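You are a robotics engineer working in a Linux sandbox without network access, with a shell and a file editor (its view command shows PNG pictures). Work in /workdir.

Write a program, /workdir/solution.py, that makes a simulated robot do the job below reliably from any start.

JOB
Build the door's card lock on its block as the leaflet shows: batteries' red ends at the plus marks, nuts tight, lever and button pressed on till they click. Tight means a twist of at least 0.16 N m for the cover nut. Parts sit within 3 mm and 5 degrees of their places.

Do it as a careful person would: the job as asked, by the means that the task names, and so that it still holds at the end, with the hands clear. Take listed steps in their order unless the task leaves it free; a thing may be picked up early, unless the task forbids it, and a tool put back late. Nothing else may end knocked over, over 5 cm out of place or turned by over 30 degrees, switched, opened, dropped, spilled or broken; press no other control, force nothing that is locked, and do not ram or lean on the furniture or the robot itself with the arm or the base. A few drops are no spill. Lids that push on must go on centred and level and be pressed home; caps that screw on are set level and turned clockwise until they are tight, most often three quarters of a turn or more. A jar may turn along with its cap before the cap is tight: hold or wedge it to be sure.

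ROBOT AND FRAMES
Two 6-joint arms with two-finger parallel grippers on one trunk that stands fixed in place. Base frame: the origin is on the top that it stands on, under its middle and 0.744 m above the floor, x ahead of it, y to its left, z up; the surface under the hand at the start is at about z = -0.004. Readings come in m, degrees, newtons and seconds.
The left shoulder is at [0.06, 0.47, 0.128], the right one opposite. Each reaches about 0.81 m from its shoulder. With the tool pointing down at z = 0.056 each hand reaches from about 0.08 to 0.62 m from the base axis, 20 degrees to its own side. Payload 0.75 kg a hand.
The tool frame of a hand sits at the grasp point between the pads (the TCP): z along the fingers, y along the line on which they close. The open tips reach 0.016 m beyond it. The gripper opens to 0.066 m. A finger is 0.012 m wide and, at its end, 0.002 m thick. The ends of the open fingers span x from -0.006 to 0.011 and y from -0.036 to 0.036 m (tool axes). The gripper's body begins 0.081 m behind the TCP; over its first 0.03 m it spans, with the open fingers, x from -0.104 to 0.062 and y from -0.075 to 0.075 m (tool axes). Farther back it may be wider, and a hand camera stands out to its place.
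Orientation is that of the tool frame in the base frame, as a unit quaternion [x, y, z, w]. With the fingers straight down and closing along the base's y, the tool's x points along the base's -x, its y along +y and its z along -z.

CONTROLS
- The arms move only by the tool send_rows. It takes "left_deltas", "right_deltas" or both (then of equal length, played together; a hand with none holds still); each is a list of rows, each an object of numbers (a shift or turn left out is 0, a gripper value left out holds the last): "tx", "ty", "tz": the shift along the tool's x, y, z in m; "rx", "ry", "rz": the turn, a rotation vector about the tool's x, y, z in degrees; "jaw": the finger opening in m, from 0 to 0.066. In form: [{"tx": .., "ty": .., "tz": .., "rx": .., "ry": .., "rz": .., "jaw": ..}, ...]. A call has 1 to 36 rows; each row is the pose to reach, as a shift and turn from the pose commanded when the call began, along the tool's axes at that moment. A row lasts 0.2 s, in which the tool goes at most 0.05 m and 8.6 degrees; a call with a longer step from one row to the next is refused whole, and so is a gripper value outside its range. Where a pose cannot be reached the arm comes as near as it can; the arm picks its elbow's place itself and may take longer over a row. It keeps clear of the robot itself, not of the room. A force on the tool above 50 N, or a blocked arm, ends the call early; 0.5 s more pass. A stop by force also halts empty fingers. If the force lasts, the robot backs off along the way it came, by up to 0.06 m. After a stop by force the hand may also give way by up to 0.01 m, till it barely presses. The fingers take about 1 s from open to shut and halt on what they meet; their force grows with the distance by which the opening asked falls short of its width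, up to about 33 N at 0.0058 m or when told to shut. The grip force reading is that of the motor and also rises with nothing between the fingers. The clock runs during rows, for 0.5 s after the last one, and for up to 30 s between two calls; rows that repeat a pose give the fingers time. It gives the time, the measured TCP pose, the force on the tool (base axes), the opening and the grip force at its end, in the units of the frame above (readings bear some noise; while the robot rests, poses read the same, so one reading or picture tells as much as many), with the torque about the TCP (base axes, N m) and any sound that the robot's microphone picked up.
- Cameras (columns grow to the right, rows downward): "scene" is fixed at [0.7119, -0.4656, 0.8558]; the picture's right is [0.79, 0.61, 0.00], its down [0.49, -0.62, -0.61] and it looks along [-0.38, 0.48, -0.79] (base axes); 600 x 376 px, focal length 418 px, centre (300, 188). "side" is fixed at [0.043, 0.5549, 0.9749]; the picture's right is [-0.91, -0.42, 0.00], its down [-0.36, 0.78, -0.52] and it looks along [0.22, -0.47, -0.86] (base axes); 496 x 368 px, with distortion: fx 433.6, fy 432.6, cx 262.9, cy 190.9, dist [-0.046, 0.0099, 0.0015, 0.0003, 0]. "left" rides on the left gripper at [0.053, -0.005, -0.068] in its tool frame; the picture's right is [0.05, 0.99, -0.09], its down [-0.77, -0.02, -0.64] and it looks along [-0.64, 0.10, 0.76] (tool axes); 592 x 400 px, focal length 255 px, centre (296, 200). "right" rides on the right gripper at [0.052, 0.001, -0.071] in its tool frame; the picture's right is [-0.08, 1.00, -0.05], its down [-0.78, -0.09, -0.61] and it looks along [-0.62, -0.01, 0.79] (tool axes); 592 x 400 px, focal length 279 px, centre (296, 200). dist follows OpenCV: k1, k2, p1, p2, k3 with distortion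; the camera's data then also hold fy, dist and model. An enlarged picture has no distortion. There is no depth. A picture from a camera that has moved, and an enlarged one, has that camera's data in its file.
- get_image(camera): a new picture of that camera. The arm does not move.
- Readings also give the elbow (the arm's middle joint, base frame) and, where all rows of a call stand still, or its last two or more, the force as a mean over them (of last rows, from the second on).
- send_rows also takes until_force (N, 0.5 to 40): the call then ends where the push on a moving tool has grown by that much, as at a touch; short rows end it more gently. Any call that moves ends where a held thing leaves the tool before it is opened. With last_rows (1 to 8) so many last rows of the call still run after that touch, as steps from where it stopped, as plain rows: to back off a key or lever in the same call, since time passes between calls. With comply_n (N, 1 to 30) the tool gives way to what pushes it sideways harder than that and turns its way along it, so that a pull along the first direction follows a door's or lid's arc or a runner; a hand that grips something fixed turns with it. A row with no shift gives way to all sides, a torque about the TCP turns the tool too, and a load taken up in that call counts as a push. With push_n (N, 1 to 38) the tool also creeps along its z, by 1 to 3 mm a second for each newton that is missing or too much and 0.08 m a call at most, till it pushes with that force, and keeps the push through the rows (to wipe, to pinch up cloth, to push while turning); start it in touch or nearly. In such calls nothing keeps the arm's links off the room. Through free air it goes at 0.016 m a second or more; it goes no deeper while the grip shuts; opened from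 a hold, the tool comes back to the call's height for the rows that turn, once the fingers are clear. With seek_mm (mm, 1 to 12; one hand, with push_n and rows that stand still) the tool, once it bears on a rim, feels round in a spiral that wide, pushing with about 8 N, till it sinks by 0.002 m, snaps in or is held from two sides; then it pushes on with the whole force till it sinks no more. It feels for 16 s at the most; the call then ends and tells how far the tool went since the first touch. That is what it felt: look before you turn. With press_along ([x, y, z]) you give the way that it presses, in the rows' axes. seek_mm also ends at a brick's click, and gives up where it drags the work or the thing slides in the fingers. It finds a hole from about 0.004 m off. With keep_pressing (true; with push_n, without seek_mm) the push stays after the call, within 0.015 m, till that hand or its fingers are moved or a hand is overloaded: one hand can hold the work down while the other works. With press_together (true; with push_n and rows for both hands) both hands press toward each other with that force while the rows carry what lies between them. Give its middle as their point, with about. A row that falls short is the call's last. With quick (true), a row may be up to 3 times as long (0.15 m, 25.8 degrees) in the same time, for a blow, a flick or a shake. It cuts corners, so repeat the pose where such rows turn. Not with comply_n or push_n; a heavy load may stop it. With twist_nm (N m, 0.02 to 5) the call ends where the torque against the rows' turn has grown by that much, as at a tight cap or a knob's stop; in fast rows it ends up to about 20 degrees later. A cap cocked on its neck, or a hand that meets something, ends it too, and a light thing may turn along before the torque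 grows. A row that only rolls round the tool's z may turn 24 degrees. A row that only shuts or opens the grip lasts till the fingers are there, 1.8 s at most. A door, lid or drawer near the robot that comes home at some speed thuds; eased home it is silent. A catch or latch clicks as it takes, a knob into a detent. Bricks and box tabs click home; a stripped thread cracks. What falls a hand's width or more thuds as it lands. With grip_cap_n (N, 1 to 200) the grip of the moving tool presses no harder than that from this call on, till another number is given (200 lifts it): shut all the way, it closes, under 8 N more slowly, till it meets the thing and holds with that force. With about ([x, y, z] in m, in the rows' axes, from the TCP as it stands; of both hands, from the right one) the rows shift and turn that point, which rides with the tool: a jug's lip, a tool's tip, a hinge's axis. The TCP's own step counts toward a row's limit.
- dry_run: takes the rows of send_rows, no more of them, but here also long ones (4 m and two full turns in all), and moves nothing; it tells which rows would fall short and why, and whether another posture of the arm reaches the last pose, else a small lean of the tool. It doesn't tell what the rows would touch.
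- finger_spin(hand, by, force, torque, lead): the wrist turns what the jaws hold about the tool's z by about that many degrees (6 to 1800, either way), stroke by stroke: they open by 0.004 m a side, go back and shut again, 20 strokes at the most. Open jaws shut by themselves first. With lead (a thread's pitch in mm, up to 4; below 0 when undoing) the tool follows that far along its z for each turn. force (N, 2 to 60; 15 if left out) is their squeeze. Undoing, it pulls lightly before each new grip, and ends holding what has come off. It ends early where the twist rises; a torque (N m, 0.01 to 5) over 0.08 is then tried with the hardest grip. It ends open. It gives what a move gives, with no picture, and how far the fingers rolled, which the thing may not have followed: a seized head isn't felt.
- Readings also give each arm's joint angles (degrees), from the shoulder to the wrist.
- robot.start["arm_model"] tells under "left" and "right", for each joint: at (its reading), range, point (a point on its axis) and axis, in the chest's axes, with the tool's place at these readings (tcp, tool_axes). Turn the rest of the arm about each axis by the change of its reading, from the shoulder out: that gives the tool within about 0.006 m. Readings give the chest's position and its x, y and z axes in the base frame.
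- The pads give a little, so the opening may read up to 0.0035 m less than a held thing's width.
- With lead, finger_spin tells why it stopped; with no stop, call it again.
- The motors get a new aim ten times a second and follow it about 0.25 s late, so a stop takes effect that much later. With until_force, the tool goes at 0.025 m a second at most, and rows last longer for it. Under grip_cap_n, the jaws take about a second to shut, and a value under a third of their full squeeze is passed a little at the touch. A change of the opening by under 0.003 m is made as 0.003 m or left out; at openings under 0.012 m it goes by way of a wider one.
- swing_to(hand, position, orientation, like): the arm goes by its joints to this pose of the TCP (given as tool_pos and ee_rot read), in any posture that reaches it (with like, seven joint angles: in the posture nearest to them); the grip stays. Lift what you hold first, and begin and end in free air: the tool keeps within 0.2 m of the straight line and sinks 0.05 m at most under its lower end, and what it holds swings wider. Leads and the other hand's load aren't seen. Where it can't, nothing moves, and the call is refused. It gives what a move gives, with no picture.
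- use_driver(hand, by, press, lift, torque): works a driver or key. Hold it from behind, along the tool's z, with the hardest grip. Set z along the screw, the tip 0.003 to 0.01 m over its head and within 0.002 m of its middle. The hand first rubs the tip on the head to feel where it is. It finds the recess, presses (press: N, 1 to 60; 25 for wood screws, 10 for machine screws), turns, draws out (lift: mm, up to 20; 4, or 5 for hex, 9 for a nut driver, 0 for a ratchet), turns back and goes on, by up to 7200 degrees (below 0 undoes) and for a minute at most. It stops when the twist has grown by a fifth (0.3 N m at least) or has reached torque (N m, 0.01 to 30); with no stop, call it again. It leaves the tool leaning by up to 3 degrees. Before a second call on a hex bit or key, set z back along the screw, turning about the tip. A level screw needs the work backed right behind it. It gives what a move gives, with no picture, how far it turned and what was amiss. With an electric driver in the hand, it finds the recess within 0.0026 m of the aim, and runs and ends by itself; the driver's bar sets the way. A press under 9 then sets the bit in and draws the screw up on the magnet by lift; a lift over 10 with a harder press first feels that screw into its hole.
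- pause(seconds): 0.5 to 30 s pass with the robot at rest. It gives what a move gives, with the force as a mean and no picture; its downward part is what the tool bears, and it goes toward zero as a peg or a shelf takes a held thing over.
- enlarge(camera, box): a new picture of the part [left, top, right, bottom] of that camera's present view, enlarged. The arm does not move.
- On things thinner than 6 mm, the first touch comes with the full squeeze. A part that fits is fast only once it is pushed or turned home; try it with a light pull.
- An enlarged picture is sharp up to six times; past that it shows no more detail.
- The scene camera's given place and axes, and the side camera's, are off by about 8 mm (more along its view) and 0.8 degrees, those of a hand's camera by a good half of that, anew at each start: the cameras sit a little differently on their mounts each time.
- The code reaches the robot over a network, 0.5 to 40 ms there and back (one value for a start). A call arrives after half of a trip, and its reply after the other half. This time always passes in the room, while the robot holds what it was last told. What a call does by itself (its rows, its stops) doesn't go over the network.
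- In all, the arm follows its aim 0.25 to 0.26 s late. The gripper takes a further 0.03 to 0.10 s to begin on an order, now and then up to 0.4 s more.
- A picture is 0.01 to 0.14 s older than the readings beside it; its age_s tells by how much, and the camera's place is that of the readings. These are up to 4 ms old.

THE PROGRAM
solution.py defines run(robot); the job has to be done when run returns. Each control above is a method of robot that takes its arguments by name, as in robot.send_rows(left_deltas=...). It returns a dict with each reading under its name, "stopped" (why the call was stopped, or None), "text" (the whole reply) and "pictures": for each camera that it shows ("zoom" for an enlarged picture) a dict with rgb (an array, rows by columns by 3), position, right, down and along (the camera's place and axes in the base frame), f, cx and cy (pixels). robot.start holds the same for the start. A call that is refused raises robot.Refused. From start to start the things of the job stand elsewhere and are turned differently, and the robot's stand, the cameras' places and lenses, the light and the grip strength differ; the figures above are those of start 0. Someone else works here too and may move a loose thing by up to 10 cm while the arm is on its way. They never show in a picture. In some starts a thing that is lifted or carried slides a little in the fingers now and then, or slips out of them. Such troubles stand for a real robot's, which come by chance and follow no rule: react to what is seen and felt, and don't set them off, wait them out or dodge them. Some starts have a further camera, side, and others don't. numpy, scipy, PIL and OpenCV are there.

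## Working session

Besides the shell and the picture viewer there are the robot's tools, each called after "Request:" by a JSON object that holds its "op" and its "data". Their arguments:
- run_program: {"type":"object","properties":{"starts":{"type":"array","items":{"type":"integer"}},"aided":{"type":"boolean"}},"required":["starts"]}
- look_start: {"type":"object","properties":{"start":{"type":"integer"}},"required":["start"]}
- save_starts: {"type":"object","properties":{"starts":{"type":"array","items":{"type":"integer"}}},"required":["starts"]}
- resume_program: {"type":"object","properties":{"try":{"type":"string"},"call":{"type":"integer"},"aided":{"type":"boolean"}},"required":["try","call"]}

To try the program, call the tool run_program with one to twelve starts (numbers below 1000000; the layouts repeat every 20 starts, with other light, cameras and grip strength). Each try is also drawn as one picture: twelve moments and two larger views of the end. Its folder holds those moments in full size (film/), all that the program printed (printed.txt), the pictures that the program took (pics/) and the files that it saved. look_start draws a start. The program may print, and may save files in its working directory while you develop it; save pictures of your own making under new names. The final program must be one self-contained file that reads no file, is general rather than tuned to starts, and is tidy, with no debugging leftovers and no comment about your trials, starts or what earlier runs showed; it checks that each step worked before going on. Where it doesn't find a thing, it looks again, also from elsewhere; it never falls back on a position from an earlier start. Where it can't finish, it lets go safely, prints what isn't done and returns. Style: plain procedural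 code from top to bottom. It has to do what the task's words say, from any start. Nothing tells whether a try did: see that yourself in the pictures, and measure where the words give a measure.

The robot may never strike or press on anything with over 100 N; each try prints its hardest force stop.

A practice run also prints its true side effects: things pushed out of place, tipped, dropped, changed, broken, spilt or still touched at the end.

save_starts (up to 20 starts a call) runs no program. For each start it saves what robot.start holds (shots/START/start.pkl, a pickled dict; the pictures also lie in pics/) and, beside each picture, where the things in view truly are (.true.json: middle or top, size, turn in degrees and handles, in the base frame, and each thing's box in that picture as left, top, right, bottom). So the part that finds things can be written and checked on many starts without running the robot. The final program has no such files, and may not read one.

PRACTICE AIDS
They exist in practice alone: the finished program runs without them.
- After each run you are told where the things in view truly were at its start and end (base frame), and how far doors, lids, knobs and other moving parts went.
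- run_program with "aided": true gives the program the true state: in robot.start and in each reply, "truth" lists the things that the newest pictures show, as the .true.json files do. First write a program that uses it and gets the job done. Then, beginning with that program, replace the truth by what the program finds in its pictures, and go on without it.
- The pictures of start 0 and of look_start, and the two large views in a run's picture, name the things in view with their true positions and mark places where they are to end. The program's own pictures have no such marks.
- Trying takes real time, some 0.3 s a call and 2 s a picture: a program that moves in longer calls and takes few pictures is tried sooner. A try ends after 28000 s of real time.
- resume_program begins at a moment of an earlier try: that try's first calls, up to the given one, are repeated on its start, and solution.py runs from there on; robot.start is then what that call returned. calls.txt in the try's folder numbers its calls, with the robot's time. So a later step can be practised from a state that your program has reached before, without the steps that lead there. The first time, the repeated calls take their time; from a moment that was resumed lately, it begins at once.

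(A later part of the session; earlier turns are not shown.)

```bash
cd /workdir && cat src/a_geom.py src/b_shape.py; cat dev/hooks.py dev/x4.py dev/x6.py dev/lg.sh dev/build.py dev/ed.py
```

```text
"""Builds the card lock on its block, step by step as the leaflet shows."""
import contextlib
import functools
import re

import cv2
import numpy as np
from scipy.optimize import least_squares, linprog
from scipy.spatial import cKDTree
from scipy.spatial.transform import Rotation

MM = 0.001
EX, EY, EZ = np.eye(3)


# ---------------------------------------------------------------- geometry

def unit(v):
    return v / np.maximum(np.linalg.norm(v, axis=-1, keepdims=True), 1e-12)


def turn(axis, degrees):
    """The pose that turns by so many degrees about an axis through the origin."""
    T = np.eye(4)
    T[:3, :3] = cv2.Rodrigues(unit(np.asarray(axis, float)) * np.radians(degrees))[0]
    return T


def shift(x, y=None, z=None):
    T = np.eye(4)
    T[:3, 3] = x if y is None else (x, y, z)
    return T


def frame(rotation, position):
    T = np.eye(4)
    T[:3, :3], T[:3, 3] = rotation, position
    return T


def inverse(T):
    return frame(T[:3, :3].T, -T[:3, :3].T @ T[:3, 3])


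def carry(T, points):
    return np.asarray(points) @ T[:3, :3].T + T[:3, 3]


def nudge(T, step):
    """T shifted by step[:3] and turned about its own origin by step[3:] (radians), both in the outer frame."""
    return frame(cv2.Rodrigues(np.asarray(step[3:], float))[0] @ T[:3, :3], T[:3, 3] + step[:3])


def gap(A, B):
    """The step that nudges pose A to pose B."""
    return np.r_[B[:3, 3] - A[:3, 3], Rotation.from_matrix(B[:3, :3] @ A[:3, :3].T).as_rotvec()]


def angle(a, b):
    return np.degrees(np.arccos(np.clip(unit(a) @ unit(b), -1, 1)))


def heading(v):
    return np.degrees(np.arctan2(v[1], v[0]))


def wrap(degrees, period=360):
    return (degrees + period / 2) % period - period / 2


def lean(a, b):
    """The smallest turn that takes direction a to direction b."""
    axis = np.cross(a, b)
    return turn(axis if np.linalg.norm(axis) > 1e-9 else np.cross(a, [0.6, 0.8, 0.01]), angle(a, b))


# ---------------------------------------------------------------- shapes
# A shape is a list of pieces.  A piece has edge samples, each a row of: point, direction, the normals of the two
# faces that meet there, radius of rounding.  A solid piece also has the planes that bound it.  Sizes in mm.

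def edge_rows(points, along, normal_a, normal_b, radius):
    rows = np.zeros((len(points), 13))
    rows[:, 0:3], rows[:, 3:6], rows[:, 6:9], rows[:, 9:12] = np.asarray(points) * MM, along, normal_a, normal_b
    rows[:, 12] = radius * MM
    return rows


def line(a, b, normal_a, normal_b, radius=0.0):
    a, b = np.asarray(a, float), np.asarray(b, float)
    length = np.linalg.norm(b - a)
    n = int(np.clip(3.2 * np.sqrt(np.round(length)), 2, 60))
    points = a + np.outer((np.arange(n) + 0.7) / (n + 0.4), b - a)
    return edge_rows(points, unit(b - a), normal_a, normal_b, radius)


def rim(corners, z, face=EZ, radius=0.0, flat=False):
    """The edges round a face, corners given anticlockwise; flat for a print or a hole on the face."""
    rows = []
    for a, b in zip(corners, np.roll(corners, -1, 0)):
        out = unit(np.array([b[1] - a[1], a[0] - b[0], 0.0]))
        rows.append(line((*a, z), (*b, z), face, face if flat else out, radius))
    return np.vstack(rows)


def ring(x, y, size, z, face=EZ, radius=0.0, flat=False):
    n = int(10 * np.sqrt(np.round(size + 2 * radius)))
    a = np.arange(n) * 2 * np.pi / n
    out = np.c_[np.cos(a), np.sin(a), 0 * a]
    return edge_rows(out * size / 2 + (x, y, z), np.cross(EZ, out), face, face if flat else out, radius)


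def rectangle(x, y, length, width):
    return np.array([[1, -1], [1, 1], [-1, 1], [-1, -1]]) * (length / 2, width / 2) + (x, y)


def prism_planes(normals, reach, z0, z1):
    sides = np.c_[normals, np.zeros(len(normals)), np.asarray(reach) * MM]
    return np.vstack([sides, [0, 0, 1, z1 * MM], [0, 0, -1, -z0 * MM]])


def box(x, y, length, width, z0, z1, radius=0.0, rims='top bottom sides'):
    corners = rectangle(x, y, length - 2 * radius, width - 2 * radius)
    sides = np.array([-EY, EX, EY, -EX, -EY])
    rows = [np.zeros((0, 13))]
    if 'top' in rims:
        rows.append(rim(corners, z1 - radius, EZ, radius))
    if 'bottom' in rims:
        rows.append(rim(corners, z0 + radius, -EZ, radius))
    if 'sides' in rims:
        rows += [line((*c, z0 + radius), (*c, z1 - radius), sides[i], sides[i + 1], radius) for i, c in enumerate(corners)]
    reach = sides[:4, :2] @ (x, y) + np.array([width, length, width, length]) / 2
    return {'edges': np.vstack(rows), 'planes': prism_planes(sides[:4, :2], reach, z0, z1), 'slack': 0.3 + 0.6 * radius}


def disc(x, y, size, z0, z1, radius=0.0, rims='top bottom'):
    rows = [line((x, y, z0 + radius), (x, y, z1 - radius), 0, 0, side * size / 2) for side in (1, -1)]
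    if 'top' in rims:
        rows.append(ring(x, y, size - 2 * radius, z1 - radius, EZ, radius))
    if 'bottom' in rims:
        rows.append(ring(x, y, size - 2 * radius, z0 + radius, -EZ, radius))
    a = np.arange(12) * np.pi / 6
    sides = np.c_[np.cos(a), np.sin(a)]
    return {'edges': np.vstack(rows), 'planes': prism_planes(sides, sides @ (x, y) + size * 0.483, z0, z1),
            'slack': 0.2 + 0.6 * radius}


def toothed(size, root, teeth, tip_share, foot_share, z):
    """The top edge of a wheel with flat-topped teeth, one of them on the x axis."""
    a = (np.arange(teeth)[:, None] + np.array([-foot_share, -tip_share, tip_share, foot_share]) / 2) * 2 * np.pi / teeth
    corners = (np.stack([np.cos(a), np.sin(a)], -1) * np.array([root, size, size, root])[:, None] / 2).reshape(-1, 2)
    ends = np.roll(corners, -1, 0)
    along = unit(np.c_[ends - corners, np.zeros(len(ends))])
    return mark(edge_rows(np.c_[(corners + ends) / 2, np.full(len(ends), z)], along, EZ, EZ, 0))


def wedge(foot, head, edges=range(12)):
    """The solid between two rings of four corners each.  Edges 0-3 join the rings, 4-7 lie round the foot, 8-11 the head."""
    corners = np.array([*foot, *head], float)
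    faces = [(i, (i + 1) % 4, (i + 1) % 4 + 4, i + 4) for i in range(4)] + [(0, 1, 2, 3), (4, 5, 6, 7)]
    middles = np.array([corners[list(face)].mean(0) for face in faces])
    normals = unit(np.array([np.cross(corners[c] - corners[a], corners[d] - corners[b]) for a, b, c, d in faces]))
    normals *= np.sign(((middles - corners.mean(0)) * normals).sum(1))[:, None]
    joins = [(i, i + 4, i, (i - 1) % 4) for i in range(4)] + [(i + k, (i + 1) % 4 + k, i, 4 + k // 4) for k in (0, 4) for i in range(4)]
    rows = [line(corners[a], corners[b], normals[c], normals[d]) for a, b, c, d in (joins[i] for i in edges)]
    return {'edges': np.vstack([np.zeros((0, 13)), *rows]), 'planes': np.c_[normals, (middles * normals).sum(1) * MM], 'slack': 0.6}


def mark(edges):
    return {'edges': edges}


def round_hole(x, y, size, z, face=EZ):
    return mark(ring(x, y, size, z, face, flat=True))


def band(size, z):
    """A line drawn round a cylinder."""
    rows = ring(0, 0, size, z)
    rows[:, 6:9] = rows[:, 9:12]
    return mark(rows)


def patch(x, y, length, width, z, face=EZ):
    return mark(rim(rectangle(x, y, length, width), z, face, flat=True))


def moved(piece, T):
    edges = piece['edges'].copy()
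    edges[:, :12] = (edges[:, :12].reshape(-1, 3) @ T[:3, :3].T).reshape(-1, 12)
    edges[:, :3] += T[:3, 3]
    piece = dict(piece, edges=edges)
    if 'planes' in piece:
        normals = piece['planes'][:, :3] @ T[:3, :3].T
        piece['planes'] = np.c_[normals, piece['planes'][:, 3] + normals @ T[:3, 3]]
    return piece


def shape(*pieces):
    solids = [p for p in pieces if 'planes' in p]
    planes = np.tile([0, 0, 0, 1.0], (len(solids), max([len(p['planes']) for p in solids], default=1), 1))
    for i, p in enumerate(solids):
        planes[i, :len(p['planes'])] = p['planes']
    edges = np.vstack([p['edges'] for p in pieces])
    points = edges[:, :3] + edges[:, 12:] * unit(edges[:, 6:9] + edges[:, 9:12])
    middle = (points.min(0) + points.max(0)) / 2
    return {'pieces': pieces, 'edges': edges, 'points': points, 'planes': planes, 'middle': middle,
            'slack': np.array([p['slack'] * MM for p in solids]), 'radius': np.linalg.norm(points - middle, axis=1).max()}


def joined(placed):
    """One shape of several, each given with its pose."""
    return shape(*[moved(piece, pose) for body, pose in placed for piece in body['pieces']])


def outside(points, body):
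    """Roughly how far each point lies outside the body."""
    return (body['planes'][..., :3] @ points.T - body['planes'][..., 3:]).max(1).min(0)


def clearance(body, pose, obstacles, enough=0.03):
    """Roughly the least distance from a body to obstacles (shape, pose), up to enough."""
    for other, place in obstacles:
        T = inverse(place) @ pose
        if np.linalg.norm(carry(T, body['middle']) - other['middle']) < body['radius'] + other['radius'] + enough:
            enough = min(enough, outside(carry(T, body['points']), other).min(), outside(carry(inverse(T), other['points']), body).min())
    return enough


def hidden(points, eye, body, margin=0.0):
    """Which points the body hides from the eye, all in the body's frame."""
    normals, reach = body['planes'][..., :3], body['planes'][..., 3] - body['slack'][:, None] + margin
    at_eye = (normals @ eye - reach)[..., None]
    at_point = normals @ points.T - reach[..., None]
    cross = at_eye / (at_eye - at_point + 1e-15)
    enter = np.where(at_eye > 0, np.where(at_point > 0, 2, cross), 0).max(1)
    leave = np.where((at_eye <= 0) & (at_point > 0), cross, 1).min(1)
    return (enter < leave).any(0)


def outline(body, eye):
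    """The body's edges as seen from the eye: points, directions and which samples show."""
    rows = body['edges']
    points, along, normal_a, normal_b, radius = rows[:, 0:3], rows[:, 3:6], rows[:, 6:9], rows[:, 9:12], rows[:, 12]
    sight = eye - points
    sight -= along * (sight * along).sum(1, keepdims=True)
    far = np.maximum(np.linalg.norm(sight, axis=1), 1e-6)
    sight /= far[:, None]
    facing_a, facing_b = (normal_a * sight).sum(1), (normal_b * sight).sum(1)
    out = np.cross(along, sight)
    out *= np.where((out * (normal_a + normal_b)).sum(1) < 0, -1, 1)[:, None]
    rod = ~normal_a.any(1)
    shows = np.where(radius == 0, np.maximum(facing_a, facing_b) > 0.03, rod | (facing_a * facing_b < 0))
    shows &= far > 1.2 * np.abs(radius)
    graze = np.clip(radius / far, -1, 1)
    points = points + radius[:, None] * (out * np.sqrt(1 - graze ** 2)[:, None] + sight * graze[:, None])
    shows[shows] = ~hidden(points[shows], eye, body)
    return points, along, shows

import pickle, time, traceback, os
np.set_printoptions(precision=2,suppress=True,linewidth=200)
LOG=open('log.txt','w'); STATE={'n':0,'t':0,'calls':0,'truth':{},'draw':True}; MOVES=[]
def log(*a): print(f"[{STATE['calls']} {STATE['t']:.0f}s]",*a,file=LOG,flush=True)
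def mmdeg(g): return np.r_[g[:3]*1000,np.degrees(g[3:])]
def drawn(pic,items,screens=(),tag=''):
    im=cv2.cvtColor(pic['rgb'],cv2.COLOR_RGB2BGR); cols=[(255,0,255),(0,255,255),(255,255,0),(0,128,255),(0,255,0)]
    for k,it in enumerate(items):
        body,pose=it[:2]; P,A,_=seen_edges(body,pose,it[2] if len(it)>2 else screens); P=carry(pose,P); at=project(pic,P)
        for u,z in zip(at,P[:,2]):
            if z>0 and np.abs(u).max()<5000: cv2.circle(im,(int(round(u[0]*16)),int(round(u[1]*16))),12,cols[k%5],-1,cv2.LINE_AA,4)
    STATE['n']+=1; name=f"o{STATE['calls']:04d}_{tag}.jpg"; cv2.imwrite(name,np.ascontiguousarray(im[::-1,::-1]),[1,88]); return name
class Spy:
    def __init__(s,r): s.r=r; s.start=r.start; s.Refused=r.Refused
    def __getattr__(s,k):
        f=getattr(s.r,k)
        def g(**kw):
            STATE['calls']+=1; r=f(**kw); STATE['last']=r
            if r.get('truth'): STATE['truth']=r['truth']
            if 't' in r: STATE['t']=r['t']
            if k in('get_image','enlarge'): STATE['npic']=STATE.get('npic',0)+1
            if k not in('get_image','enlarge'):
                extra=[l for l in r['text'].splitlines() if not l.startswith(('t:','left_','right_','chest','stops so','left joints','right joints'))]
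                if extra or r.get('stopped') or any(o in kw for o in('seek_mm','push_n','torque')) or 'sound' in r['text'].lower() or 'heard' in r['text'].lower(): log('   reply',k,{a:b for a,b in kw.items() if 'deltas' not in a},r.get('stopped'),' | '.join(extra)[:400])
            return r
        return g
def wrapfn(name):
    def deco(w):
        f=globals()[name]; globals()[name]=lambda *a,**k: w(f,*a,**k)
    return deco
def rel(work,pose): return mmdeg(gap(np.eye(4),inverse(work['block'])@pose))
def shares(): s=STATE['shares'] or [0]; return '%.2f/%.2f'%(s[0],max(s[1:],default=0))
@wrapfn('snap')
def _(f,*a,**k):
    STATE['pic']=f(*a,**k); STATE['fits']=[]
    if 'work' in STATE:
        with open('snaps.pkl','ab') as o: pickle.dump(dict(call=STATE['calls'],npic=STATE['npic'],arm=a[0]['name'],f=STATE['pic']['f'],centre=STATE['pic']['centre'],work=bare(STATE['work'])),o)
    return STATE['pic']
@wrapfn('fit')
def _(f,pics,body,pose,screens=(),*a,**k):
    r=f(pics,body,pose,screens,*a,**k); STATE['fit']=(body,r[0],screens); STATE['share']=r[1]; STATE.setdefault('shares',[]).append(r[1]); return r
@wrapfn('plan_move')
def _(f,work,item,goal):
    t=time.process_time(); r=f(work,item,goal); arm,grip,hold,stop=r
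    log('plan',item['kind'],arm['name'],'w',grip['width']*1000,'tilt %.0f'%np.degrees(np.arcsin(-hold[2,0])),'direct' if stop is goal else ('via',stop['pose'][:3,3]),'q',joints_for(arm,item['pose']@hold).round(),'cpu %.1f'%(time.process_time()-t)); return r
@wrapfn('measure')
def _(f,work,arm,item):
    p=item['pose']; r=f(work,arm,item)
    log(' measure',item['kind'],r,'share %.2f'%item.get('measured',0),'moved',mmdeg(gap(p,item['pose'])),'tilt %.1f'%angle(item['pose'][:3,2],EZ),'rest %.1f'%((item['pose'][2,3]-rested(work,item['kind'],item['pose'])[2,3])*1000))
    drawn(STATE['pic'],[(body_of(item),inverse(camera_at(arm))@item['pose'])],screens_for(work,arm,item['pose'][:3,3],[item]),'m_'+item['kind']); return r
@wrapfn('measure_held')
def _(f,arm,pic):
    h=arm['held']; p=h['pose']; STATE['shares']=[]
    try: return f(arm,pic)
    finally:
        STATE['fit']=(body_of(h['item']),inverse(arm['mount'])@h['pose'],[finger_screen(arm)]); log(' held share',shares(),'open %.1f'%(arm['opening']*1000),'moved',mmdeg(gap(p,h['pose']))); STATE['fits'].append(STATE['fit']); drawn(pic,STATE['fits'],tag='h_'+h['item']['kind'])
@wrapfn('measure_lock')
def _(f,work,arm,pic,*a):
    p=tool_at(arm); STATE['shares']=[]
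    try: return f(work,arm,pic,*a)
    finally:
        STATE['fit']=(STATE['fit'][0],inverse(camera_at(arm))@work['block'],STATE['fit'][2]); s=shares(); STATE['shares']=[]; log(' lock share',s,'trim',mmdeg(gap(p,tool_at(arm)))); STATE['fits'].append(STATE['fit']); drawn(pic,STATE['fits'],tag='h_'+arm['held']['item']['kind'] if arm['held'] else 'c')
@wrapfn('glide')
def _(f,arm,goal,pace=0.012,free=True,**k):
    r=f(arm,goal,pace,free,**k); log('  glide' if free else '  feel ','err',mmdeg(gap(goal,tool_at(arm))),'F',arm['force'],'z %.1f'%(tool_at(arm)[2,3]*1000)); return r
@wrapfn('travel')
def _(f,work,arm,goal):
    t=STATE['t']; r=f(work,arm,goal); log('  travel',arm['name'],'err',mmdeg(gap(goal,tool_at(arm))),'q',arm['q'].round(),'took %.0f'%(STATE['t']-t)); return r
@wrapfn('check_seated')
def _(f,work,arm,item,seat):
    try: return f(work,arm,item,seat)
    finally:
        p=item['pose'] if item['pose'] is not None else work['block']@seat
        log('SEATED',item['kind'],'share',shares(),'score %.2f'%item['measured'],'off',mmdeg(gap(work['block']@seat,nearest_turn(item['kind'],p,work['block']@seat))),'at',rel(work,p),arm['clicked'])
        drawn(STATE['pic'],STATE['fits']+[(body_of(item),inverse(camera_at(arm))@p,STATE['fit'][2])],tag='c_'+item['kind'])
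@wrapfn('do_step')
def _(f,work,step):
    n=[s is step for s in STEPS].index(True); save(work,str(n)); log('STEP',n,step['kind'],'cpu %.0f'%time.process_time())
    try: return f(work,step)
    except Trouble as e: log('TROUBLE',e,[fr.name for fr in traceback.extract_tb(e.__traceback__) if fr.name[0] not in '_<']); raise
@wrapfn('new_view')
def _(f,work,arm,pic):
    v=f(work,arm,pic); v['call']=STATE['calls']; STATE['views'].append(v); return v
@wrapfn('find_parts')
def _(f,work,*a):
    lost=missing(work); STATE['views']=[]; t=time.process_time()
    try: return f(work,*a)
    finally:
        V=[]
        for v in STATE['views']:
            pic=v['picture']; name=f"v{v['call']:04d}_pan.jpg"; cv2.imwrite(name,pic['rgb'][...,::-1],[1,95,cv2.IMWRITE_JPEG_SAMPLING_FACTOR,cv2.IMWRITE_JPEG_SAMPLING_FACTOR_444])
            V.append(dict(file=name,tag='pan',f=pic['f'],centre=pic['centre'],arm=v['arm']['name'],q=v['arm']['q'],sightings=v['sightings']))
        pickle.dump(V,open(f"views_{STATE['calls']}.pkl",'wb')); sc={id(p):s for v in V for s,k,p in v['sightings']}
        log('FOUND',len(V),'views cpu %.0f'%(time.process_time()-t),'; '.join(i['kind']+(' NONE' if i['pose'] is None else ' %.2f %s t%.0f'%(sc.get(id(i['pose']),1),(middle_of(i['kind'],i['pose'])*1000).round().astype(int),angle(i['pose'][:3,2],EZ))) for i in lost))
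def bare(work): return dict(work,arms={n:{k:v for k,v in a.items() if k!='robot'} for n,a in work['arms'].items()},views=[],calls=STATE['calls'])
def save(work,tag):
    STATE['work']=work
    pickle.dump(bare(work),open(f"state_{STATE['calls']}_{tag}.pkl",'wb'))
def restore(robot):
    import base64,zlib
    work=pickle.loads(zlib.decompress(base64.b64decode(SAVED)))
    for a in work['arms'].values(): a['robot']=robot; a.setdefault('load',0); a.setdefault('lost',True); a['lag']*=np.abs(a['lag']).max()<0.6
    STATE['calls']=work.get('calls',CALL0); return work
CALL0=0
FORCES=[]
@wrapfn('drive')
def _(f,arm,aims,**k):
    r=f(arm,aims,**k); FORCES.append((arm['name'],arm['q'].copy(),arm['command'].copy(),arm['force'].copy(),np.array(r[arm['name']+'_wrist_torque']),arm['way'].copy())); return r
@wrapfn('press')
def _(f,arm,goal,force):
    r=f(arm,goal,force); log('  PRESS',force,'err',mmdeg(gap(goal,tool_at(arm))),'F',arm['force']); return r
@wrapfn('relax')
def _(f,arm):
    T=tool_at(arm); r=f(arm); log('  relax moved',mmdeg(gap(T,tool_at(arm))),'F',arm['force']); return r
@wrapfn('twist_on')
def _(f,arm,n):
    r=f(arm,n)
    if n==0: STATE.setdefault('tw',[]).append(round(r,2)); return r
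    log('  twist %.3f'%r,'q6 %.1f'%arm['q'][5],tool_at(arm)[:3,3]*1000,'open %.1f'%(arm['opening']*1000),'F',arm['force']); return r
@wrapfn('reach_back')
def _(f,work,arm,item):
    log('  stroke end q6 %.0f'%arm['q'][5],'nut in tool',(inverse(tool_at(arm))@item['pose'])[:3,3]*1000,'open %.1f'%(arm['opening']*1000),'F',arm['force'],np.array(STATE.pop('tw',[]))[::2])
    try: return f(work,arm,item)
    finally: log('  nut share %.2f'%STATE['share'],rel(work,item['pose'])[:3]); drawn(STATE['pic'],[STATE['fit']],tag='n')
def run(robot):
    robot=Spy(robot); work=restore(robot); work.setdefault('board',work['block'])
    for i in work['items']:
        i.setdefault('measured',0); i.setdefault('last seen',None)
        if i['step']: i['step']=next(s for s in STEPS if s['kind']==i['kind'] and np.allclose(s['seat'][:2,3],i['step']['seat'][:2,3],atol=0.003))
    try:
        for step in STEPS[FIRST:LAST]: see_through(work,step)
    except Exception as e: log(traceback.format_exc()); print('FAILED',e)
    save(work,'end')
@wrapfn('run')
def _(f,robot):
    try: f(Spy(robot))
    except Exception: log(traceback.format_exc()); print('CRASH')
    log('END cpu %.0f'%time.process_time())
#!/bin/bash
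# lg.sh run start from to
awk -v a=$3 -v b=$4 '{n=substr($1,2)+0} n>=a && n<=b' /workdir/runs/$1_start$2/log.txt | sed -E 's/ +/ /g; s/\[ /[/g; s/ \]/]/g; s/^\[([0-9]+) [0-9]+s\]/\1/; s/([0-9]\.[0-9])[0-9]( |\])/\1\2/g' | cut -c1-${5:-150}
import sys,glob,base64,zlib
s='\n'.join(open(f).read() for f in sorted(glob.glob('/workdir/src/*.py')))
for f in sys.argv[1:]:
    if f.endswith('.pkl'): s+='\nSAVED=%r\n'%base64.b64encode(zlib.compress(open(f,'rb').read()))
    elif '=' in f: s+='\n'+f+'\n'
    else: s+='\n'+open(f).read()
open('/workdir/solution.py','w').write(s); compile(s,'solution.py','exec'); print(len(s.splitlines()),'lines')
def sub(f,a,b,n=1):
    f='/workdir/src/'+f if '/' not in f else f
    s=open(f).read(); assert s.count(a)>=1,(f,a); open(f,'w').write(s.replace(a,b) if n==0 else s.replace(a,b,n))
def put(f,name,new):
    """replace the top-level def name by new text"""
    import re
    f='/workdir/src/'+f; s=open(f).read(); a=s.index('\ndef '+name+'(')+1
    m=re.search(r'\n\n\n(?=\S)',s[a:]); b=a+m.start() if m else len(s.rstrip('\n'))
    new=new.strip('\n')
    open(f,'w').write(s[:a]+new+s[b:] if new else s[:a-3]+s[b:])
```

```bash
cd /workdir; cat dev/rp.py; bash dev/lg.sh 032 61 60 110
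```

```text
exec(open('/workdir/dev/base.py').read())
from PIL import Image
def snaps(d):
    out={}
    with open(d+'/snaps.pkl','rb') as f:
        while True:
            try: s=pickle.load(f); out[s['call']]=s
            except EOFError: return out
def relink(work):
    for i in work['items']:
        if i['step']: i['step']=next(s for s in STEPS if s['kind']==i['kind'] and np.allclose(s['seat'][:2,3],i['step']['seat'][:2,3],atol=0.003))
    return work
def load_snap(d,call,S=None):
    """work, arm, picture; snap() is replaced so that it gives that picture"""
    import copy
    s=copy.deepcopy((S or snaps(d))[call]); files=sorted(glob.glob(d+'/pics/*.png'),key=lambda f:int(f.split('/')[-1].split('_')[0]))
    files=[f for f in files if not f.split('/')[-1].startswith('000_')]
    pic=prepare(dict(rgb=np.array(Image.open(files[s['npic']-1]).convert('RGB')),f=s['f'],cx=s['centre'][0]+.5,cy=s['centre'][1]+.5))
    globals()['snap']=lambda *a,**k: pic
    return relink(s['work']),s['work']['arms'][s['arm']],pic
def mmdeg(g): return np.r_[g[:3]*1000,np.degrees(g[3:])]
def collect(dirs,kind,tags='mhc'):
    """[pictures, pose (camera frame, after the program's own fit), screens, info]"""
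    out=[]
    for d in dirs:
        S=snaps(d); calls=sorted(S)
        for f in sorted(glob.glob(d+f'/o*_[{tags}]_{kind}.jpg')):
            n=f.split('/')[-1]; call,tag=int(n[1:5]),n[6]
            if call not in S or call==calls[-1]: continue
            work,arm,pic=load_snap(d,call,S); eye=inverse(camera_at(arm))
            if tag=='h':
                try: measure_held(arm,pic)
                except Trouble: continue
                out.append([[pic],inverse(arm['mount'])@arm['held']['pose'],[finger_screen(arm)],dict(name=d[-7:]+n,arm=arm,tag=tag)])
            else:
                c=[i for i in work['items'] if i['kind']==kind and i['pose'] is not None]
                if not c: continue
                item=min(c,key=lambda i:np.linalg.norm(i['pose'][:3,3]-tool_at(arm)[:3,3]))
                if measure(work,arm,item): out.append([[pic],eye@item['pose'],screens_for(work,arm,item['pose'][:3,3],[item]),dict(name=d[-7:]+n,arm=arm,tag=tag,work=work)])
    return out
60 travel right err [2.2 -0.4 0.1 0.1 -0.1 -0.0] q [34. 8. 79. -8. 82. 31.] took 2
62 FOUND 8 views cpu 19 spindle 1.0 [447 320 40] t0; cassette 0.6 [510 463 9] t27; bush 0.6 [438 481 1] t0; wheel 0.8 [289 283 11] t1; motor 0.5 [176 
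62 STEP 0 spindle cpu 23
62 plan spindle left w 8.0 tilt 0 direct q [21. 17. 97. 0. 65. 37.] cpu 0.0
63 travel right err [-3.0 0.3 -1.7 -0.1 0.6 0.0] q [12. -24. 117. 1. 86. -5.] took 21
64 travel left err [-2.1 0.2 0.0 0.0 0.5 0.1] q [21. 14. 92. 0. 73. 38.] took 3
65 measure spindle True share 0.7 moved [-3.2 -0.4 0.3 -0.8 2.1 -1.0] tilt 2.2 rest 0.2
66 glide err [2.4 -0.2 0.6 -0.1 -0.3 0.3] F [-0.2 0.2 3.4] z 98.9
67 measure spindle True share 0.6 moved [0.0 -0.1 0.1 -0.1 0.1 0.2] tilt 2.5 rest 0.3
68 glide err [0.2 -0.8 0.2 -0.4 -0.2 -0.3] F [0.6 -1.6 3.] z 72.4
70 feel err [0.0 -0.0 -5.7 0.3 0.6 -0.1] F [4.5 -2.3 -10.3] z 78.5
71 glide err [-1.1 0.7 -2.9 0.1 0.3 0.1] F [0.7 -0.3 -5.2] z 111.6
72 held share 0.58/0.7 open 6.7 moved [-3.0 -0.6 0.7 0.9 -2.4 0.5]
73 travel left err [1.5 -0.5 1.5 -0.0 -0.0 0.1] q [46. 25. 71. -2. 84. -46.] took 6
74 held share 0.70/0.7 open 6.7 moved [0.0 -0.1 -0.3 0.0 0.0 0.0]
74 lock share 0.83/0.8 trim [-0.2 -0.2 -0.3 -0.0 0. -0.0]
75 glide err [-0.6 0.7 -1.1 -0.0 0.1 -0.0] F [1.5 -2.2 2.3] z 125.2
76 held share 0.78/0.8 open 6.7 moved [0.0 -0.0 -0.2 0.0 -0.0 0.0]
76 lock share 0.89/0.0 trim [0.3 0.0 -0.0 -0. -0.0 -0.]
77 glide err [-0.3 0.8 0.4 -0.1 0.0 -0.0] F [2. -0.8 2.9] z 123.4
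78 glide err [-0.4 1.0 -0.5 0.1 0.3 -0.0] F [-3. 5.4 0.1] z 120.0
79 feel err [0.4 -0.9 4.7 0.2 -0.3 -0.1] F [1.6 -1.1 11.] z 115.9
80 glide err [0.2 0.0 0.2 0.0 -0.1 0.2] F [0.5 -0.4 -4.6] z 126.4
81 held share 0.75/0.8 open 6.7 moved [0.1 -0.2 -0.1 0.2 0. 0.0]
81 lock share 0.87/0.0 trim [-0.2 -0.0 0.0 -0. 0.0 0.0]
82 glide err [0.3 -1.5 1.7 -0.2 -0.1 0.1] F [7.3 -8.4 1.7] z 124.5
83 glide err [-0.3 0.2 -0.1 -0.1 0.0 0.1] F [10.2 -9.9 -0.2] z 120.2
84 feel err [0.2 -0.2 4.8 -0.2 -0.1 0.1] F [1.9 -2.1 15.1] z 115.8
85 glide err [-1.0 0.2 -1.2 0.1 0.2 0.1] F [1.2 -0.6 -5.6] z 124.8
86 held share 0.76/0.8 open 6.7 moved [0.0 0.1 -0.1 -0.0 0.0 0.0]
86 lock share 0.86/0.0 trim [-0.1 -0.0 -0.2 -0. 0. -0.]
87 glide err [-0.7 -0.2 1.6 -0.1 -0.0 0.0] F [8.9 -8.6 0.] z 124.3
88 glide err [-0.9 0.0 -0.2 0.0 0.0 -0.0] F [-0.4 0.9 2.9] z 120.1
89 feel err [0.3 -0.5 4.9 -0.2 -0.1 -0.1] F [1.5 -3. 14.3] z 115.8
90 glide err [0.0 -0.2 -0.3 -0.0 0.0 -0.1] F [1.1 -0.7 -5.2] z 125.5
91 held share 0.73/0.7 open 6.7 moved [0.0 -0.1 -0.1 0.1 0.0 -0.0]
91 lock share 0.86/0.0 trim [0.4 -0.1 0.1 -0. -0.0 -0.]
92 glide err [0.6 0.2 0.2 -0.0 -0.4 -0.1] F [8.7 -9.8 0.8] z 122.8
93 glide err [-0.2 -0.3 0.6 -0.1 -0.1 -0.0] F [0.1 -0.2 2.8] z 120.8
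94 feel err [0.7 -0.6 5.4 -0.0 -0.1 0.1] F [0. -1.1 13.6] z 116.2
94 TROUBLE the spindle won't go into its place ['do_step', 'insert', 'enter']
95 feel err [-0.1 -1.1 0.2 0.1 0.0 -0.2] F [1.2 -0.4 -3.7] z 161.5
96 travel left err [0.3 -0.2 0.6 -0.0 -0.1 -0.1] q [75. 30. 70. -1. 80. -17.] took 5
97 held share 0.76/0.7 open 6.7 moved [-0.1 0.3 0.3 -0.3 0.1 0.0]
98 glide err [0.1 -1.1 -0.2 0.3 0.1 0.1] F [0. -1.2 4.] z 77.9
99 feel err [-0.0 -0.9 2. -0.2 0.2 0.2] F [1.2 -7.4 10.2] z 72.7
100 relax moved [-0.2 0.7 0.2 0.1 0.0 0.1] F [-2.2 4.8 -2.6]
102 feel err [0.1 0.2 -0.3 -0.0 -0.0 0.0] F [1.3 -3.3 -4.5] z 86.5
103 glide err [-0.3 0.5 0.1 -0.0 0.0 0.1] F [0.2 -1.2 -5.1] z 120.7
103 STEP 0 spindle cpu 25
103 plan spindle left w 8.0 tilt 0 direct q [74. 30. 76. 0. 73. -18.] cpu 0.0
104 travel left err [0.6 -0.1 -0.8 0.3 0.1 0.1] q [74. 28. 70. 0. 81. -18.] took 2
105 measure spindle True share 0.6 moved [-0.2 0.5 0.1 0.1 -0.0 1.0] tilt 0.1 rest 0.1
106 glide err [0.6 -0.1 0.0 -0.2 0. -0.1] F [-0.1 -1.4 2.5] z 98.1
107 measure spindle True share 0.7 moved [-0.2 -0.4 -0.3 -0.0 0.0 0.2] tilt 0.1 rest -0.2
108 glide err [0.4 -0.2 -0.6 0.0 -0.2 0.1] F [0.2 -1.1 3.7] z 71.0
110 feel err [-0.2 -0.3 1.5 -0.1 -0.0 0.1] F [0.8 -2.1 -5.1] z 83.3
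```

```bash
cd /workdir && bash dev/lg.sh 032 63 60 110
```

```text
60 travel right err [-0.3 0.4 0.5 -0.2 0.0 0.0] q [32. 8. 78. -6. 86. 35.] took 2
62 FOUND 8 views cpu 27 spindle 1.0 [493 266 42] t1; cassette 0.5 [471 404 14] t1; bush 0.6 [394 448 3] t1; wheel 0.8 [442 255 13] t1; motor 0.5 [228 
62 STEP 0 spindle cpu 32
62 plan spindle left w 8.0 tilt 0 direct q [24. 28. 80. 4. 73. 61.] cpu 0.1
63 travel right err [0.3 -0.5 -0.9 0.2 0.0 0.1] q [10. -24. 118. 2. 87. -5.] took 30
64 travel left err [-0.5 0.9 -0.0 -0.3 -0.1 0.0] q [24. 25. 75. 4. 80. 61.] took 4
65 measure spindle True share 0.6 moved [-0.7 -0.9 0.0 -0.7 0.9 0.8] tilt 1.8 rest -0.2
66 glide err [-1.1 -0.9 -1.2 0.0 0.0 0.0] F [2.1 -1.2 2.9] z 98.8
67 measure spindle True share 0.6 moved [0.2 0.1 -0.1 -0.1 0.0 0.4] tilt 1.9 rest -0.3
68 glide err [-0.2 -1.1 0.3 0.0 0. 0.0] F [1.9 -0.8 2.8] z 74.1
69 glide err [-0.0 0.2 -0.8 0.0 0.0 0.2] F [1.5 -0.8 2.6] z 72.9
71 feel err [-1.8 0.7 -9.0 0.5 0.7 -0.0] F [-8.2 2.5 -15.3] z 74.9
72 glide err [-5.1 1.9 -20.5 1.1 2.4 -0.1] F [-8. 4.1 -28.5] z 90.4
73 held share 0.23/0.5 open 7.1 moved [-7.4 -0.8 1.9 0.4 -7.8 -0.4]
74 travel left err [9.4 4.0 6.9 -0.4 -1.1 0.5] q [42. 30. 62. 10. 82. 125.] took 4
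75 held share 0.09/0.2 open 6.9 moved [-2.6 0.1 1.3 -0.4 -4.3 -0.5]
75 lock share 0.34/0.8 trim [0.5 18.8 0.1 0.0 -0.0 1.0]
76 glide err [-6.4 -4.8 -1.3 0.0 0.3 -0.6] F [1.9 -0.7 3.5] z 128.2
77 held share 0.35/0.4 open 6.9 moved [-3.6 -0.1 -1.2 0.1 -3.2 -0.0]
77 lock share 0.94/0.0 trim [-0.4 0.2 -0.1 0.0 0.0 -0.]
78 glide err [-0.9 -0.2 12.1 -0.6 -0.6 0.0] F [11. -9.9 0.8] z 137.8
79 glide err [0.5 -1.2 0.9 -0.7 -0.2 0.1] F [-2.5 1.9 6.2] z 124.1
80 feel err [1.1 -2.3 10.1 -1.2 -0.5 0.2] F [5.3 -3.4 18.5] z 124.0
81 glide err [-2.2 -1.8 -2.4 0.2 0.5 0.1] F [-8.9 7.7 -2.7] z 126.3
82 held share 0.55/0.5 open 6.9 moved [-0.8 0.0 -0.1 -0.1 -0.7 -0.0]
82 lock share 0.93/0.0 trim [0.2 -0.1 0.0 -0. -0.0 -0.0]
83 glide err [-1.0 0.5 3.3 0. -0.2 -0.0] F [9.9 -9.2 1.4] z 128.9
84 glide err [-0.5 0.0 0.7 -0.2 0.0 -0.0] F [-1. -0.2 6.1] z 124.0
85 feel err [2.0 -2.7 10.2 -1.3 -0.6 0.4] F [5.1 -3.5 16.6] z 124.0
86 glide err [0.9 -0.7 -1.7 0.1 0.0 -0.0] F [-8.6 8.2 -2.6] z 127.1
87 held share 0.55/0.7 open 6.9 moved [-5.9 0.0 -0.9 -0.0 -4.8 0.2]
87 lock share 0.93/0.0 trim [-0.1 0.1 -0.0 0.0 0. -0.0]
88 glide err [-0.1 0.7 2.5 0.0 -0.2 -0.0] F [11. -10.1 1.2] z 128.5
89 glide err [0.0 0.6 0.4 -0.1 0.2 0.0] F [-2.2 3.3 5.2] z 124.0
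90 feel err [1.5 -4.4 9.3 -1.4 -0.5 0.3] F [4.9 -2.9 13.4] z 123.4
91 glide err [-0.2 -1.1 2.4 -0.3 -0.2 -0.2] F [-0.9 0.1 -5.4] z 131.6
92 held share 0.85/0.8 open 6.9 moved [-0.3 0.0 -0.1 -0.0 -0.2 0.0]
92 lock share 0.94/0.0 trim [-0.2 0.0 0.0 0. 0.0 -0.]
93 glide err [1.5 -0.5 -1.7 -0.2 0.1 0.5] F [3. -1.8 5.3] z 124.2
94 glide err [-1.1 0.1 0.6 -0.0 -0.0 -0.0] F [10.6 -9.1 0.9] z 124.1
95 feel err [0.8 -3.6 9.3 -1.2 -0.7 0.1] F [1.8 -2.6 10.6] z 123.5
95 TROUBLE the spindle won't go into its place ['do_step', 'insert', 'enter']
96 feel err [-0.6 0.2 0.5 0.1 -0.1 0.2] F [-1. 0.9 -5.3] z 169.0
97 travel left err [-0.4 -1.0 0.6 0.2 0.0 -0.0] q [68. 15. 96. 16. 50. 145.] took 4
98 held share 0.65/0.7 open 6.9 moved [-0.4 0.0 -1.3 -0.1 -1.1 -0.0]
99 glide err [-0.1 0.7 -1.5 0.0 -0.0 -0.0] F [0.8 -1.9 5.3] z 78.3
100 feel err [0.6 -1.0 5.7 -0.7 0.0 0.2] F [-0.9 3.3 12.3] z 78.1
101 relax moved [-0.1 -0.7 0.2 -0.2 -0.0 -0.2] F [-0.2 -0.5 -0.5]
103 feel err [0.0 0.2 -1.5 0.0 0.0 0.2] F [0.6 -0.7 -5.4] z 91.1
104 glide err [1.3 0.0 -0.3 -0.0 -0.0 0.5] F [0.3 0.2 -5.3] z 124.8
104 STEP 0 spindle cpu 34
104 plan spindle left w 8.0 tilt 0 direct q [72. 30. 76. 3. 74. -24.] cpu 0.1
105 travel left err [-0.1 -0.2 -1.1 0.2 0.4 -0.0] q [72. 28. 70. 3. 82. -24.] took 8
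106 measure spindle True share 0.3 moved [-0.5 -4.4 0. 0.3 -1.6 1.9] tilt 1.6 rest -0.1
107 glide err [-1.3 -0.2 -0.5 -0.1 0.0 -0.5] F [1.4 -2.6 3.1] z 99.6
108 measure spindle True share 0.3 moved [0.0 0.2 0.0 -0.0 -2.1 -1.2] tilt 3.8 rest -0.2
109 glide err [0.4 -0.1 1.0 -0.1 -0.0 0.3] F [1.4 -2.2 3.6] z 75.0
110 TROUBLE the spindle is not in the fingers as it should be ['do_step', 'pick', 'check_grip']
```

```bash
cd /workdir && ls; ls dev | tr '\n' ' '; bash dev/lg.sh 032 61 455 620 190 | grep -v "glide\|relax"
```

```text
data
dev
pics
runs
shots
solution.py
src
src_ctx4
start0
v
X0.pkl aid.py base.py build.py cal.pkl d1.py d1.sh ed.py f1.py f2.py f3.py f4.py fing.pkl head0.py hooks.py ident.py ident2.py ident3.py k1.py k2.py k3.py kin.pkl l1.py l2.py l3.py l4.py l5.py l6.py lg.sh lib0.py m1.py m2.py m3.py m4.py m5.py mont.py p1.py p2.py partP.pkl rp.py st.py sv.py t.py t1.py t2.py tr.py x1.py x2.py x3.py x4.py x5.py x6.py 455 feel err [-1.2 -1.3 -0.8 -0. -0.1 -0.1] F [0.7 0.4 -5.8] z 25.4
457 held share 0.71/0.7 open 18.2 moved [-0.1 -0.0 0.0 -0.0 0.1 0.4]
458 travel right err [0.1 -0.6 -0.2 -0.0 -0.1 0.2] q [51. 37. 53. 0. 88. -140.] took 8
459 held share 0.37/0.3 open 18.0 moved [-0.0 0.0 -0.4 0.0 -0.1 -0.4]
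459 lock share 0.71/0.7 trim [0.5 0.2 0.6 -0.0 -0.0 0.0]
461 held share 0.37/0.4 open 18.0 moved [-0.2 -0.0 0.1 0.2 -0.7 -0.8]
461 lock share 0.74/0.0 trim [0.1 0.1 -0.1 0. -0.0 0.]
464 feel err [-0. 0.0 5.0 0.3 -0.2 0.0] F [6.4 7.1 -0.1] z 108.6
466 held share 0.42/0.4 open 18.0 moved [-0.1 -0.0 0.1 0.2 -0.1 -1.4]
466 lock share 0.77/0.0 trim [0.1 0.1 -0.1 0. -0.0 0.0]
469 feel err [0.2 0.8 1.2 0.2 -0.2 0.1] F [4.6 6. 11.] z 105.0
472 stroke end q6 157 nut in tool [2.1 -0.2 18.6] open 18.0 F [9.3 11.8 -0.1] []
477 nut share 0.7 [135.1 0.6 33.6]
479 reply send_rows {'twist_nm': 0.18} stopped in row 9 (right hand): the torque grew by the amount asked; the commanded pose is now the measured one stopped in row 9 (right hand): the torqu
479 stroke end q6 -123 nut in tool [2.1 -0.0 18.2] open 18.2 F [4.5 4.6 5.1] []
486 nut share 0.6 [135.1 0.4 33.7]
488 reply send_rows {'twist_nm': 0.18} stopped in row 22 (right hand): the torque grew by the amount asked; the commanded pose is now the measured one stopped in row 22 (right hand): the tor
488 stroke end q6 -37 nut in tool [3.1 0.0 19.5] open 18.2 F [3.6 5.6 5.1] []
496 nut share 0.7 [135.3 0.4 33.7]
498 reply send_rows {'twist_nm': 0.18} stopped in row 17 (right hand): the torque grew by the amount asked; the commanded pose is now the measured one stopped in row 17 (right hand): the tor
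498 stroke end q6 -73 nut in tool [3.9 -0.1 20.5] open 18.2 F [2.2 4. 3.5] []
504 nut share 0.7 [135.1 0.6 33.2]
506 reply send_rows {'twist_nm': 0.18} stopped in row 7 (right hand): the torque grew by the amount asked; the commanded pose is now the measured one stopped in row 7 (right hand): the torqu
506 stroke end q6 -134 nut in tool [5.0 -0.1 19.0] open 18.0 F [5.1 6.9 6.3] []
512 nut share 0.6 [135.1 0.4 33.0]
514 reply send_rows {'twist_nm': 0.18} stopped in row 14 (right hand): the torque grew by the amount asked; the commanded pose is now the measured one stopped in row 14 (right hand): the tor
514 stroke end q6 -86 nut in tool [2.3 -0.1 18.7] open 18.7 F [3.6 5.2 6.] []
520 nut share 0.6 [135.2 0.3 32.8]
522 reply send_rows {'twist_nm': 0.18} stopped in row 4 (right hand): the torque grew by the amount asked; the commanded pose is now the measured one stopped in row 4 (right hand): the torqu
522 stroke end q6 -156 nut in tool [3.7 -0.1 19.5] open 18.7 F [4.6 6.4 6.6] []
528 nut share 0.3 [135.7 0.2 31.8]
531 stroke end q6 158 nut in tool [3.7 0.0 19.1] open 18.7 F [4.3 4.8 -3.7] []
539 nut share 0.7 [135.3 0.3 32.3]
541 reply send_rows {'twist_nm': 0.18} stopped in row 12 (right hand): the torque grew by the amount asked; the commanded pose is now the measured one stopped in row 12 (right hand): the tor
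541 stroke end q6 -106 nut in tool [2.7 -0.1 20.6] open 18.7 F [4.4 6.4 7.3] []
547 nut share 0.7 [135.1 0.1 32.0]
549 reply send_rows {'twist_nm': 0.18} stopped in row 12 (right hand): the torque grew by the amount asked; the commanded pose is now the measured one stopped in row 12 (right hand): the tor
549 stroke end q6 -114 nut in tool [2.8 -0.2 21.3] open 18.5 F [3.6 4.8 6.9] []
555 nut share 0.7 [135.4 0.3 31.9]
557 reply send_rows {'twist_nm': 0.18} stopped in row 17 (right hand): the torque grew by the amount asked; the commanded pose is now the measured one stopped in row 17 (right hand): the tor
557 stroke end q6 -65 nut in tool [3.4 -0.1 20.1] open 18.5 F [4.4 4.5 6.2] []
563 nut share 0.7 [135.1 0.3 31.8]
565 reply send_rows {'twist_nm': 0.18} stopped in row 14 (right hand): the torque grew by the amount asked; the commanded pose is now the measured one stopped in row 14 (right hand): the tor
565 stroke end q6 -93 nut in tool [3.6 -0.2 21.3] open 18.7 F [1.6 2.2 4.4] []
571 nut share 0.6 [135.2 0.3 31.6]
573 reply send_rows {'twist_nm': 0.18} stopped in row 10 (right hand): the torque grew by the amount asked; the commanded pose is now the measured one stopped in row 10 (right hand): the tor
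573 stroke end q6 -125 nut in tool [4.0 -0.3 20.3] open 18.2 F [3.8 5.2 5.6] []
579 nut share 0.6 [135.3 0.2 31.6]
579 TROUBLE the nut won't get tight ['do_step', 'tighten']
581 feel err [-1.3 -1.3 -1.7 -0.2 0.3 0.0] F [-8.2 -10.9 -2.9] z 145.6
581 STEP 11 nut cpu 61
581 plan nut right w 20.0 tilt 0 direct q [51. 37. 58. 1. 83. -140.] cpu 0.1
582 travel right err [-1.3 -1.2 -2.1 -0.5 0.3 -0.2] q [51. 37. 49. 1. 93. -140.] took 2
583 measure nut True share 0.6 moved [-0.5 -0.8 -0.6 -0.4 -0.4 0.] tilt 0.6 rest 76.9
585 measure nut True share 0.6 moved [-0.1 0.0 0.1 -0.3 0.2 -0.0] tilt 0.8 rest 77.0
588 feel err [-5.6 0.7 -6.1 -0.7 0.5 0.4] F [-3. -2. -16.6] z 107.1
590 held share 0.51/0.6 open 18.7 moved [-0.5 0.4 0.5 -3.6 -3.4 -0.8]
591 travel right err [7.2 -9.1 -27.5 -2.7 2.1 -0.9] q [52. 38. 57. -3. 84. -78.] took 4
592 held share 0.58/0.6 open 18.0 moved [0.2 0.1 0.0 1.2 -0.2 -1.0]
592 lock share 0.08/0.1 trim [0. 0. 0. 0. 0. 0.]
593 reply send_rows {} stopped in row 7 (right hand): the force on the tool passed its limit at 50 N (the readings are from after the stop); the commanded pose is now the measured one stoppe
593 TROUBLE the hand met something on its way ['do_step', 'insert', 'come_over', 'travel']
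595 feel err [1.3 1.4 0.9 0.1 -0.1 0.2] F [-1.2 -1.7 -4.3] z 147.4
595 STEP 11 nut cpu 63
597 travel right err [-2.8 -2.9 26.7 3.3 -1.8 0.1] q [56. 29. 39. -2. 107. 52.] took 7
600 travel right err [-2.1 3. 1.6 0.0 -0.4 0.5] q [47. 3. 88. -1. 70. -5.] took 4
603 travel right err [-0.0 -1.6 0.8 -0.2 0.3 -0.2] q [68. -11. 100. -0. 80. -9.] took 3
606 travel right err [2. 0.5 -2.0 -0.0 -0.1 -0.2] q [37. 2. 84. -1. 94. 35.] took 4
609 travel right err [0.4 -0.6 -0.1 -0.1 -0.0 -0.2] q [43. -6. 93. 6. 99. 40.] took 3
612 travel right err [0.3 0.5 -0.9 0.2 0.2 0.2] q [34. 8. 79. -8. 82. 31.] took 3
615 travel right err [-1.3 -1.0 -0.4 -0.1 -0.0 -0.0] q [44. -7. 100. 15. 104. 43.] took 4
618 travel right err [1.4 1.0 1.3 -0.4 -0.2 -0.1] q [9. -21. 107. -2. 91. -43.] took 3
```

```bash
cd /workdir && bash dev/lg.sh 032 60 400 660 190 | grep -v "glide\|relax" | sed -n '/STEP 11/,$p' | cut -c1-170 | grep -v "held share\|lock share\|measure"
```

```text
412 STEP 11 nut cpu 66
412 plan nut right w 20.0 tilt 0 direct q [46. 15. 112. 1. 52. 49.] cpu 0.3
413 travel left err [-0.0 -0.2 -3.4 0.2 0.8 0.1] q [11. -23. 116. 4. 85. -9.] took 6
414 travel right err [-1.6 -1.5 -0.2 0.1 0.3 -0.0] q [46. 9. 109. 2. 61. 49.] took 4
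420 feel err [-0.5 -0.3 -0.8 -0.1 0.2 -0.0] F [1.4 0.2 -5.6] z 34.1
424 travel right err [1.4 0.8 -1.1 -0.1 -0.1 0.4] q [47. 35. 56. 1. 88. -138.] took 10
430 feel err [-0.1 1.1 1.0 0.0 -0.1 -0.1] F [2.5 3.5 2.3] z 102.5
433 stroke end q6 158 nut in tool [4.1 0.4 18.9] open 17.9 F [12.8 12.5 -0.5] []
439 nut share 0.7 [134.7 -0.1 33.4]
441 stroke end q6 -101 nut in tool [4.9 -0.5 20.4] open 18.4 F [-5.7 -5.6 -0.3] []
450 nut share 0.6 [134.6 -0.5 33.3]
452 stroke end q6 -92 nut in tool [3.2 -0.4 18.0] open 18.9 F [-6.1 -6.5 -0.1] []
461 nut share 0.6 [134.7 -0.3 32.9]
463 stroke end q6 -109 nut in tool [0.4 -0.2 23.7] open 18.4 F [-5.6 -5. 0.3] []
471 nut share 0.7 [134.5 -0.4 32.7]
474 stroke end q6 158 nut in tool [2.4 0.1 21.6] open 18.4 F [8.1 6.9 0.2] []
482 nut share 0.6 [134.7 -0.5 32.4]
485 stroke end q6 158 nut in tool [3.7 0.0 19.7] open 18.9 F [8.7 8.4 0.2] []
493 nut share 0.7 [134.8 -0.3 31.4]
495 stroke end q6 -109 nut in tool [2.1 -0.1 22.0] open 18.9 F [0.8 2.1 2.8] []
504 nut share 0.7 [134.8 -0.2 31.2]
506 stroke end q6 -112 nut in tool [2.6 -0.2 20.0] open 18.6 F [2. 1.2 4.4] []
513 nut share 0.6 [134.6 -0.1 31.2]
515 stroke end q6 -103 nut in tool [2.7 -0.6 20.6] open 18.4 F [-6.2 -5.5 -0.3] []
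521 nut share 0.7 [134.7 -0.3 31.0]
524 stroke end q6 158 nut in tool [2.8 0.0 19.6] open 18.6 F [8.8 8.1 0.8] []
529 nut share 0.6 [134.8 -0.4 30.3]
531 stroke end q6 -77 nut in tool [2.6 -0.2 21.2] open 18.9 F [-5.1 -5.1 0.3] []
537 nut share 0.6 [134.9 -0.3 30.0]
554 stroke end q6 165 nut in tool [3.3 0.9 18.2] open 18.4 F [6.6 5.5 0.8] [0.0 0.0 0.0 0.0 0.0 0.0 0.0 0.0 0.0 0.0 0.0 0.0 -0. 0.0 0.0]
562 nut share 0.6 [134.6 -1.0 29.5]
578 twist 0.172 q6 -32.7 [415.5 -80.4 99.3] open 18.9 F [-10.6 -11.6 0.4]
582 twist 0.210 q6 -28.6 [415.7 -80.4 99.3] open 18.9 F [-3.3 -4.8 1.8]
586 twist 0.270 q6 -25.9 [415.7 -80.4 99.4] open 18.9 F [9.3 9.8 0.2]
588 feel err [0.2 0.0 0.1 -0. 0. -0.] F [-5.1 -4.6 -1.] z 139.4
589 SEATED nut share 0.38/0.7 score 0.6 off [0.2 0.7 0.8 -1.2 0.5 -0.0] at [135.2 0.2 29.8 0.3 -1.4 -84.5] False
589 STEP 12 nut cpu 70
589 plan nut right w 20.0 tilt 48 ('via', array([0.24, 0. , 0.])) q [-8. 11. 135. 51. 56. 40.] cpu 1.9
590 travel right err [-0.5 -1.3 -0.5 -0.2 -0.2 0.5] q [-8. 2. 133. 46. 63. 49.] took 10
596 feel err [0.9 0.3 -0.8 0. 0.2 -0.3] F [-0.2 0.4 -6.7] z 21.4
599 travel right err [-2.9 -1.4 -0.7 0.0 0.6 -0.3] q [82. 40. 69. -32. 84. 116.] took 7
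602 feel err [1.1 -0.5 -0.2 -0.0 -0.1 0.0] F [0.4 1.8 1.9] z 23.9
605 feel err [0.8 1.0 1.3 0.2 -0.2 -0.0] F [0.4 2.1 -5.9] z 39.4
606 plan nut left w 20.0 tilt 0 direct q [69. 35. 77. 4. 65. -137.] cpu 0.0
607 travel right err [0.8 -1.0 1.4 -0.4 -0.0 0.1] q [11. -24. 116. 1. 86. -9.] took 6
608 travel left err [1.9 -3.6 5.0 -0.5 -0.0 0.0] q [69. 32. 72. 4. 73. -137.] took 7
615 feel err [-1.6 4.8 -8.3 1.3 0.4 -0.0] F [-0.5 -0.7 -5.4] z 24.1
619 travel left err [0.8 -1.4 -0.5 -0.1 -0.1 0.1] q [40. 17. 86. 3. 73. 74.] took 11
625 feel err [0.7 2.0 -0.4 -0.0 0.2 0.3] F [0.1 -0.5 3.1] z 99.2
627 stroke end q6 -158 nut in tool [4. 0.4 17.4] open 17.7 F [10. -9. -0.9] [0.0 0.0 0.0 0.0 0. 0.0 0.0 0. 0.0 -0.0 0.0 0.1 0.2]
634 nut share 0.7 [-137.7 1.1 32.0]
636 stroke end q6 66 nut in tool [3.5 -0.1 19.4] open 18.2 F [1. -0.2 0.3] []
645 nut share 0.6 [-138.0 1.1 31.7]
648 stroke end q6 -157 nut in tool [4.0 0.1 21.1] open 18.6 F [8. -8. 1.4] []
653 nut share 0.5 [-137.9 0.9 31.1]
655 stroke end q6 60 nut in tool [2.1 -0.1 19.6] open 18.9 F [1.5 -0.4 -0.3] []
659 nut share 0.3 [-137.9 0.9 30.5]
659 TROUBLE the nut is not on its stud ['do_step', 'tighten', 'reach_back']
```

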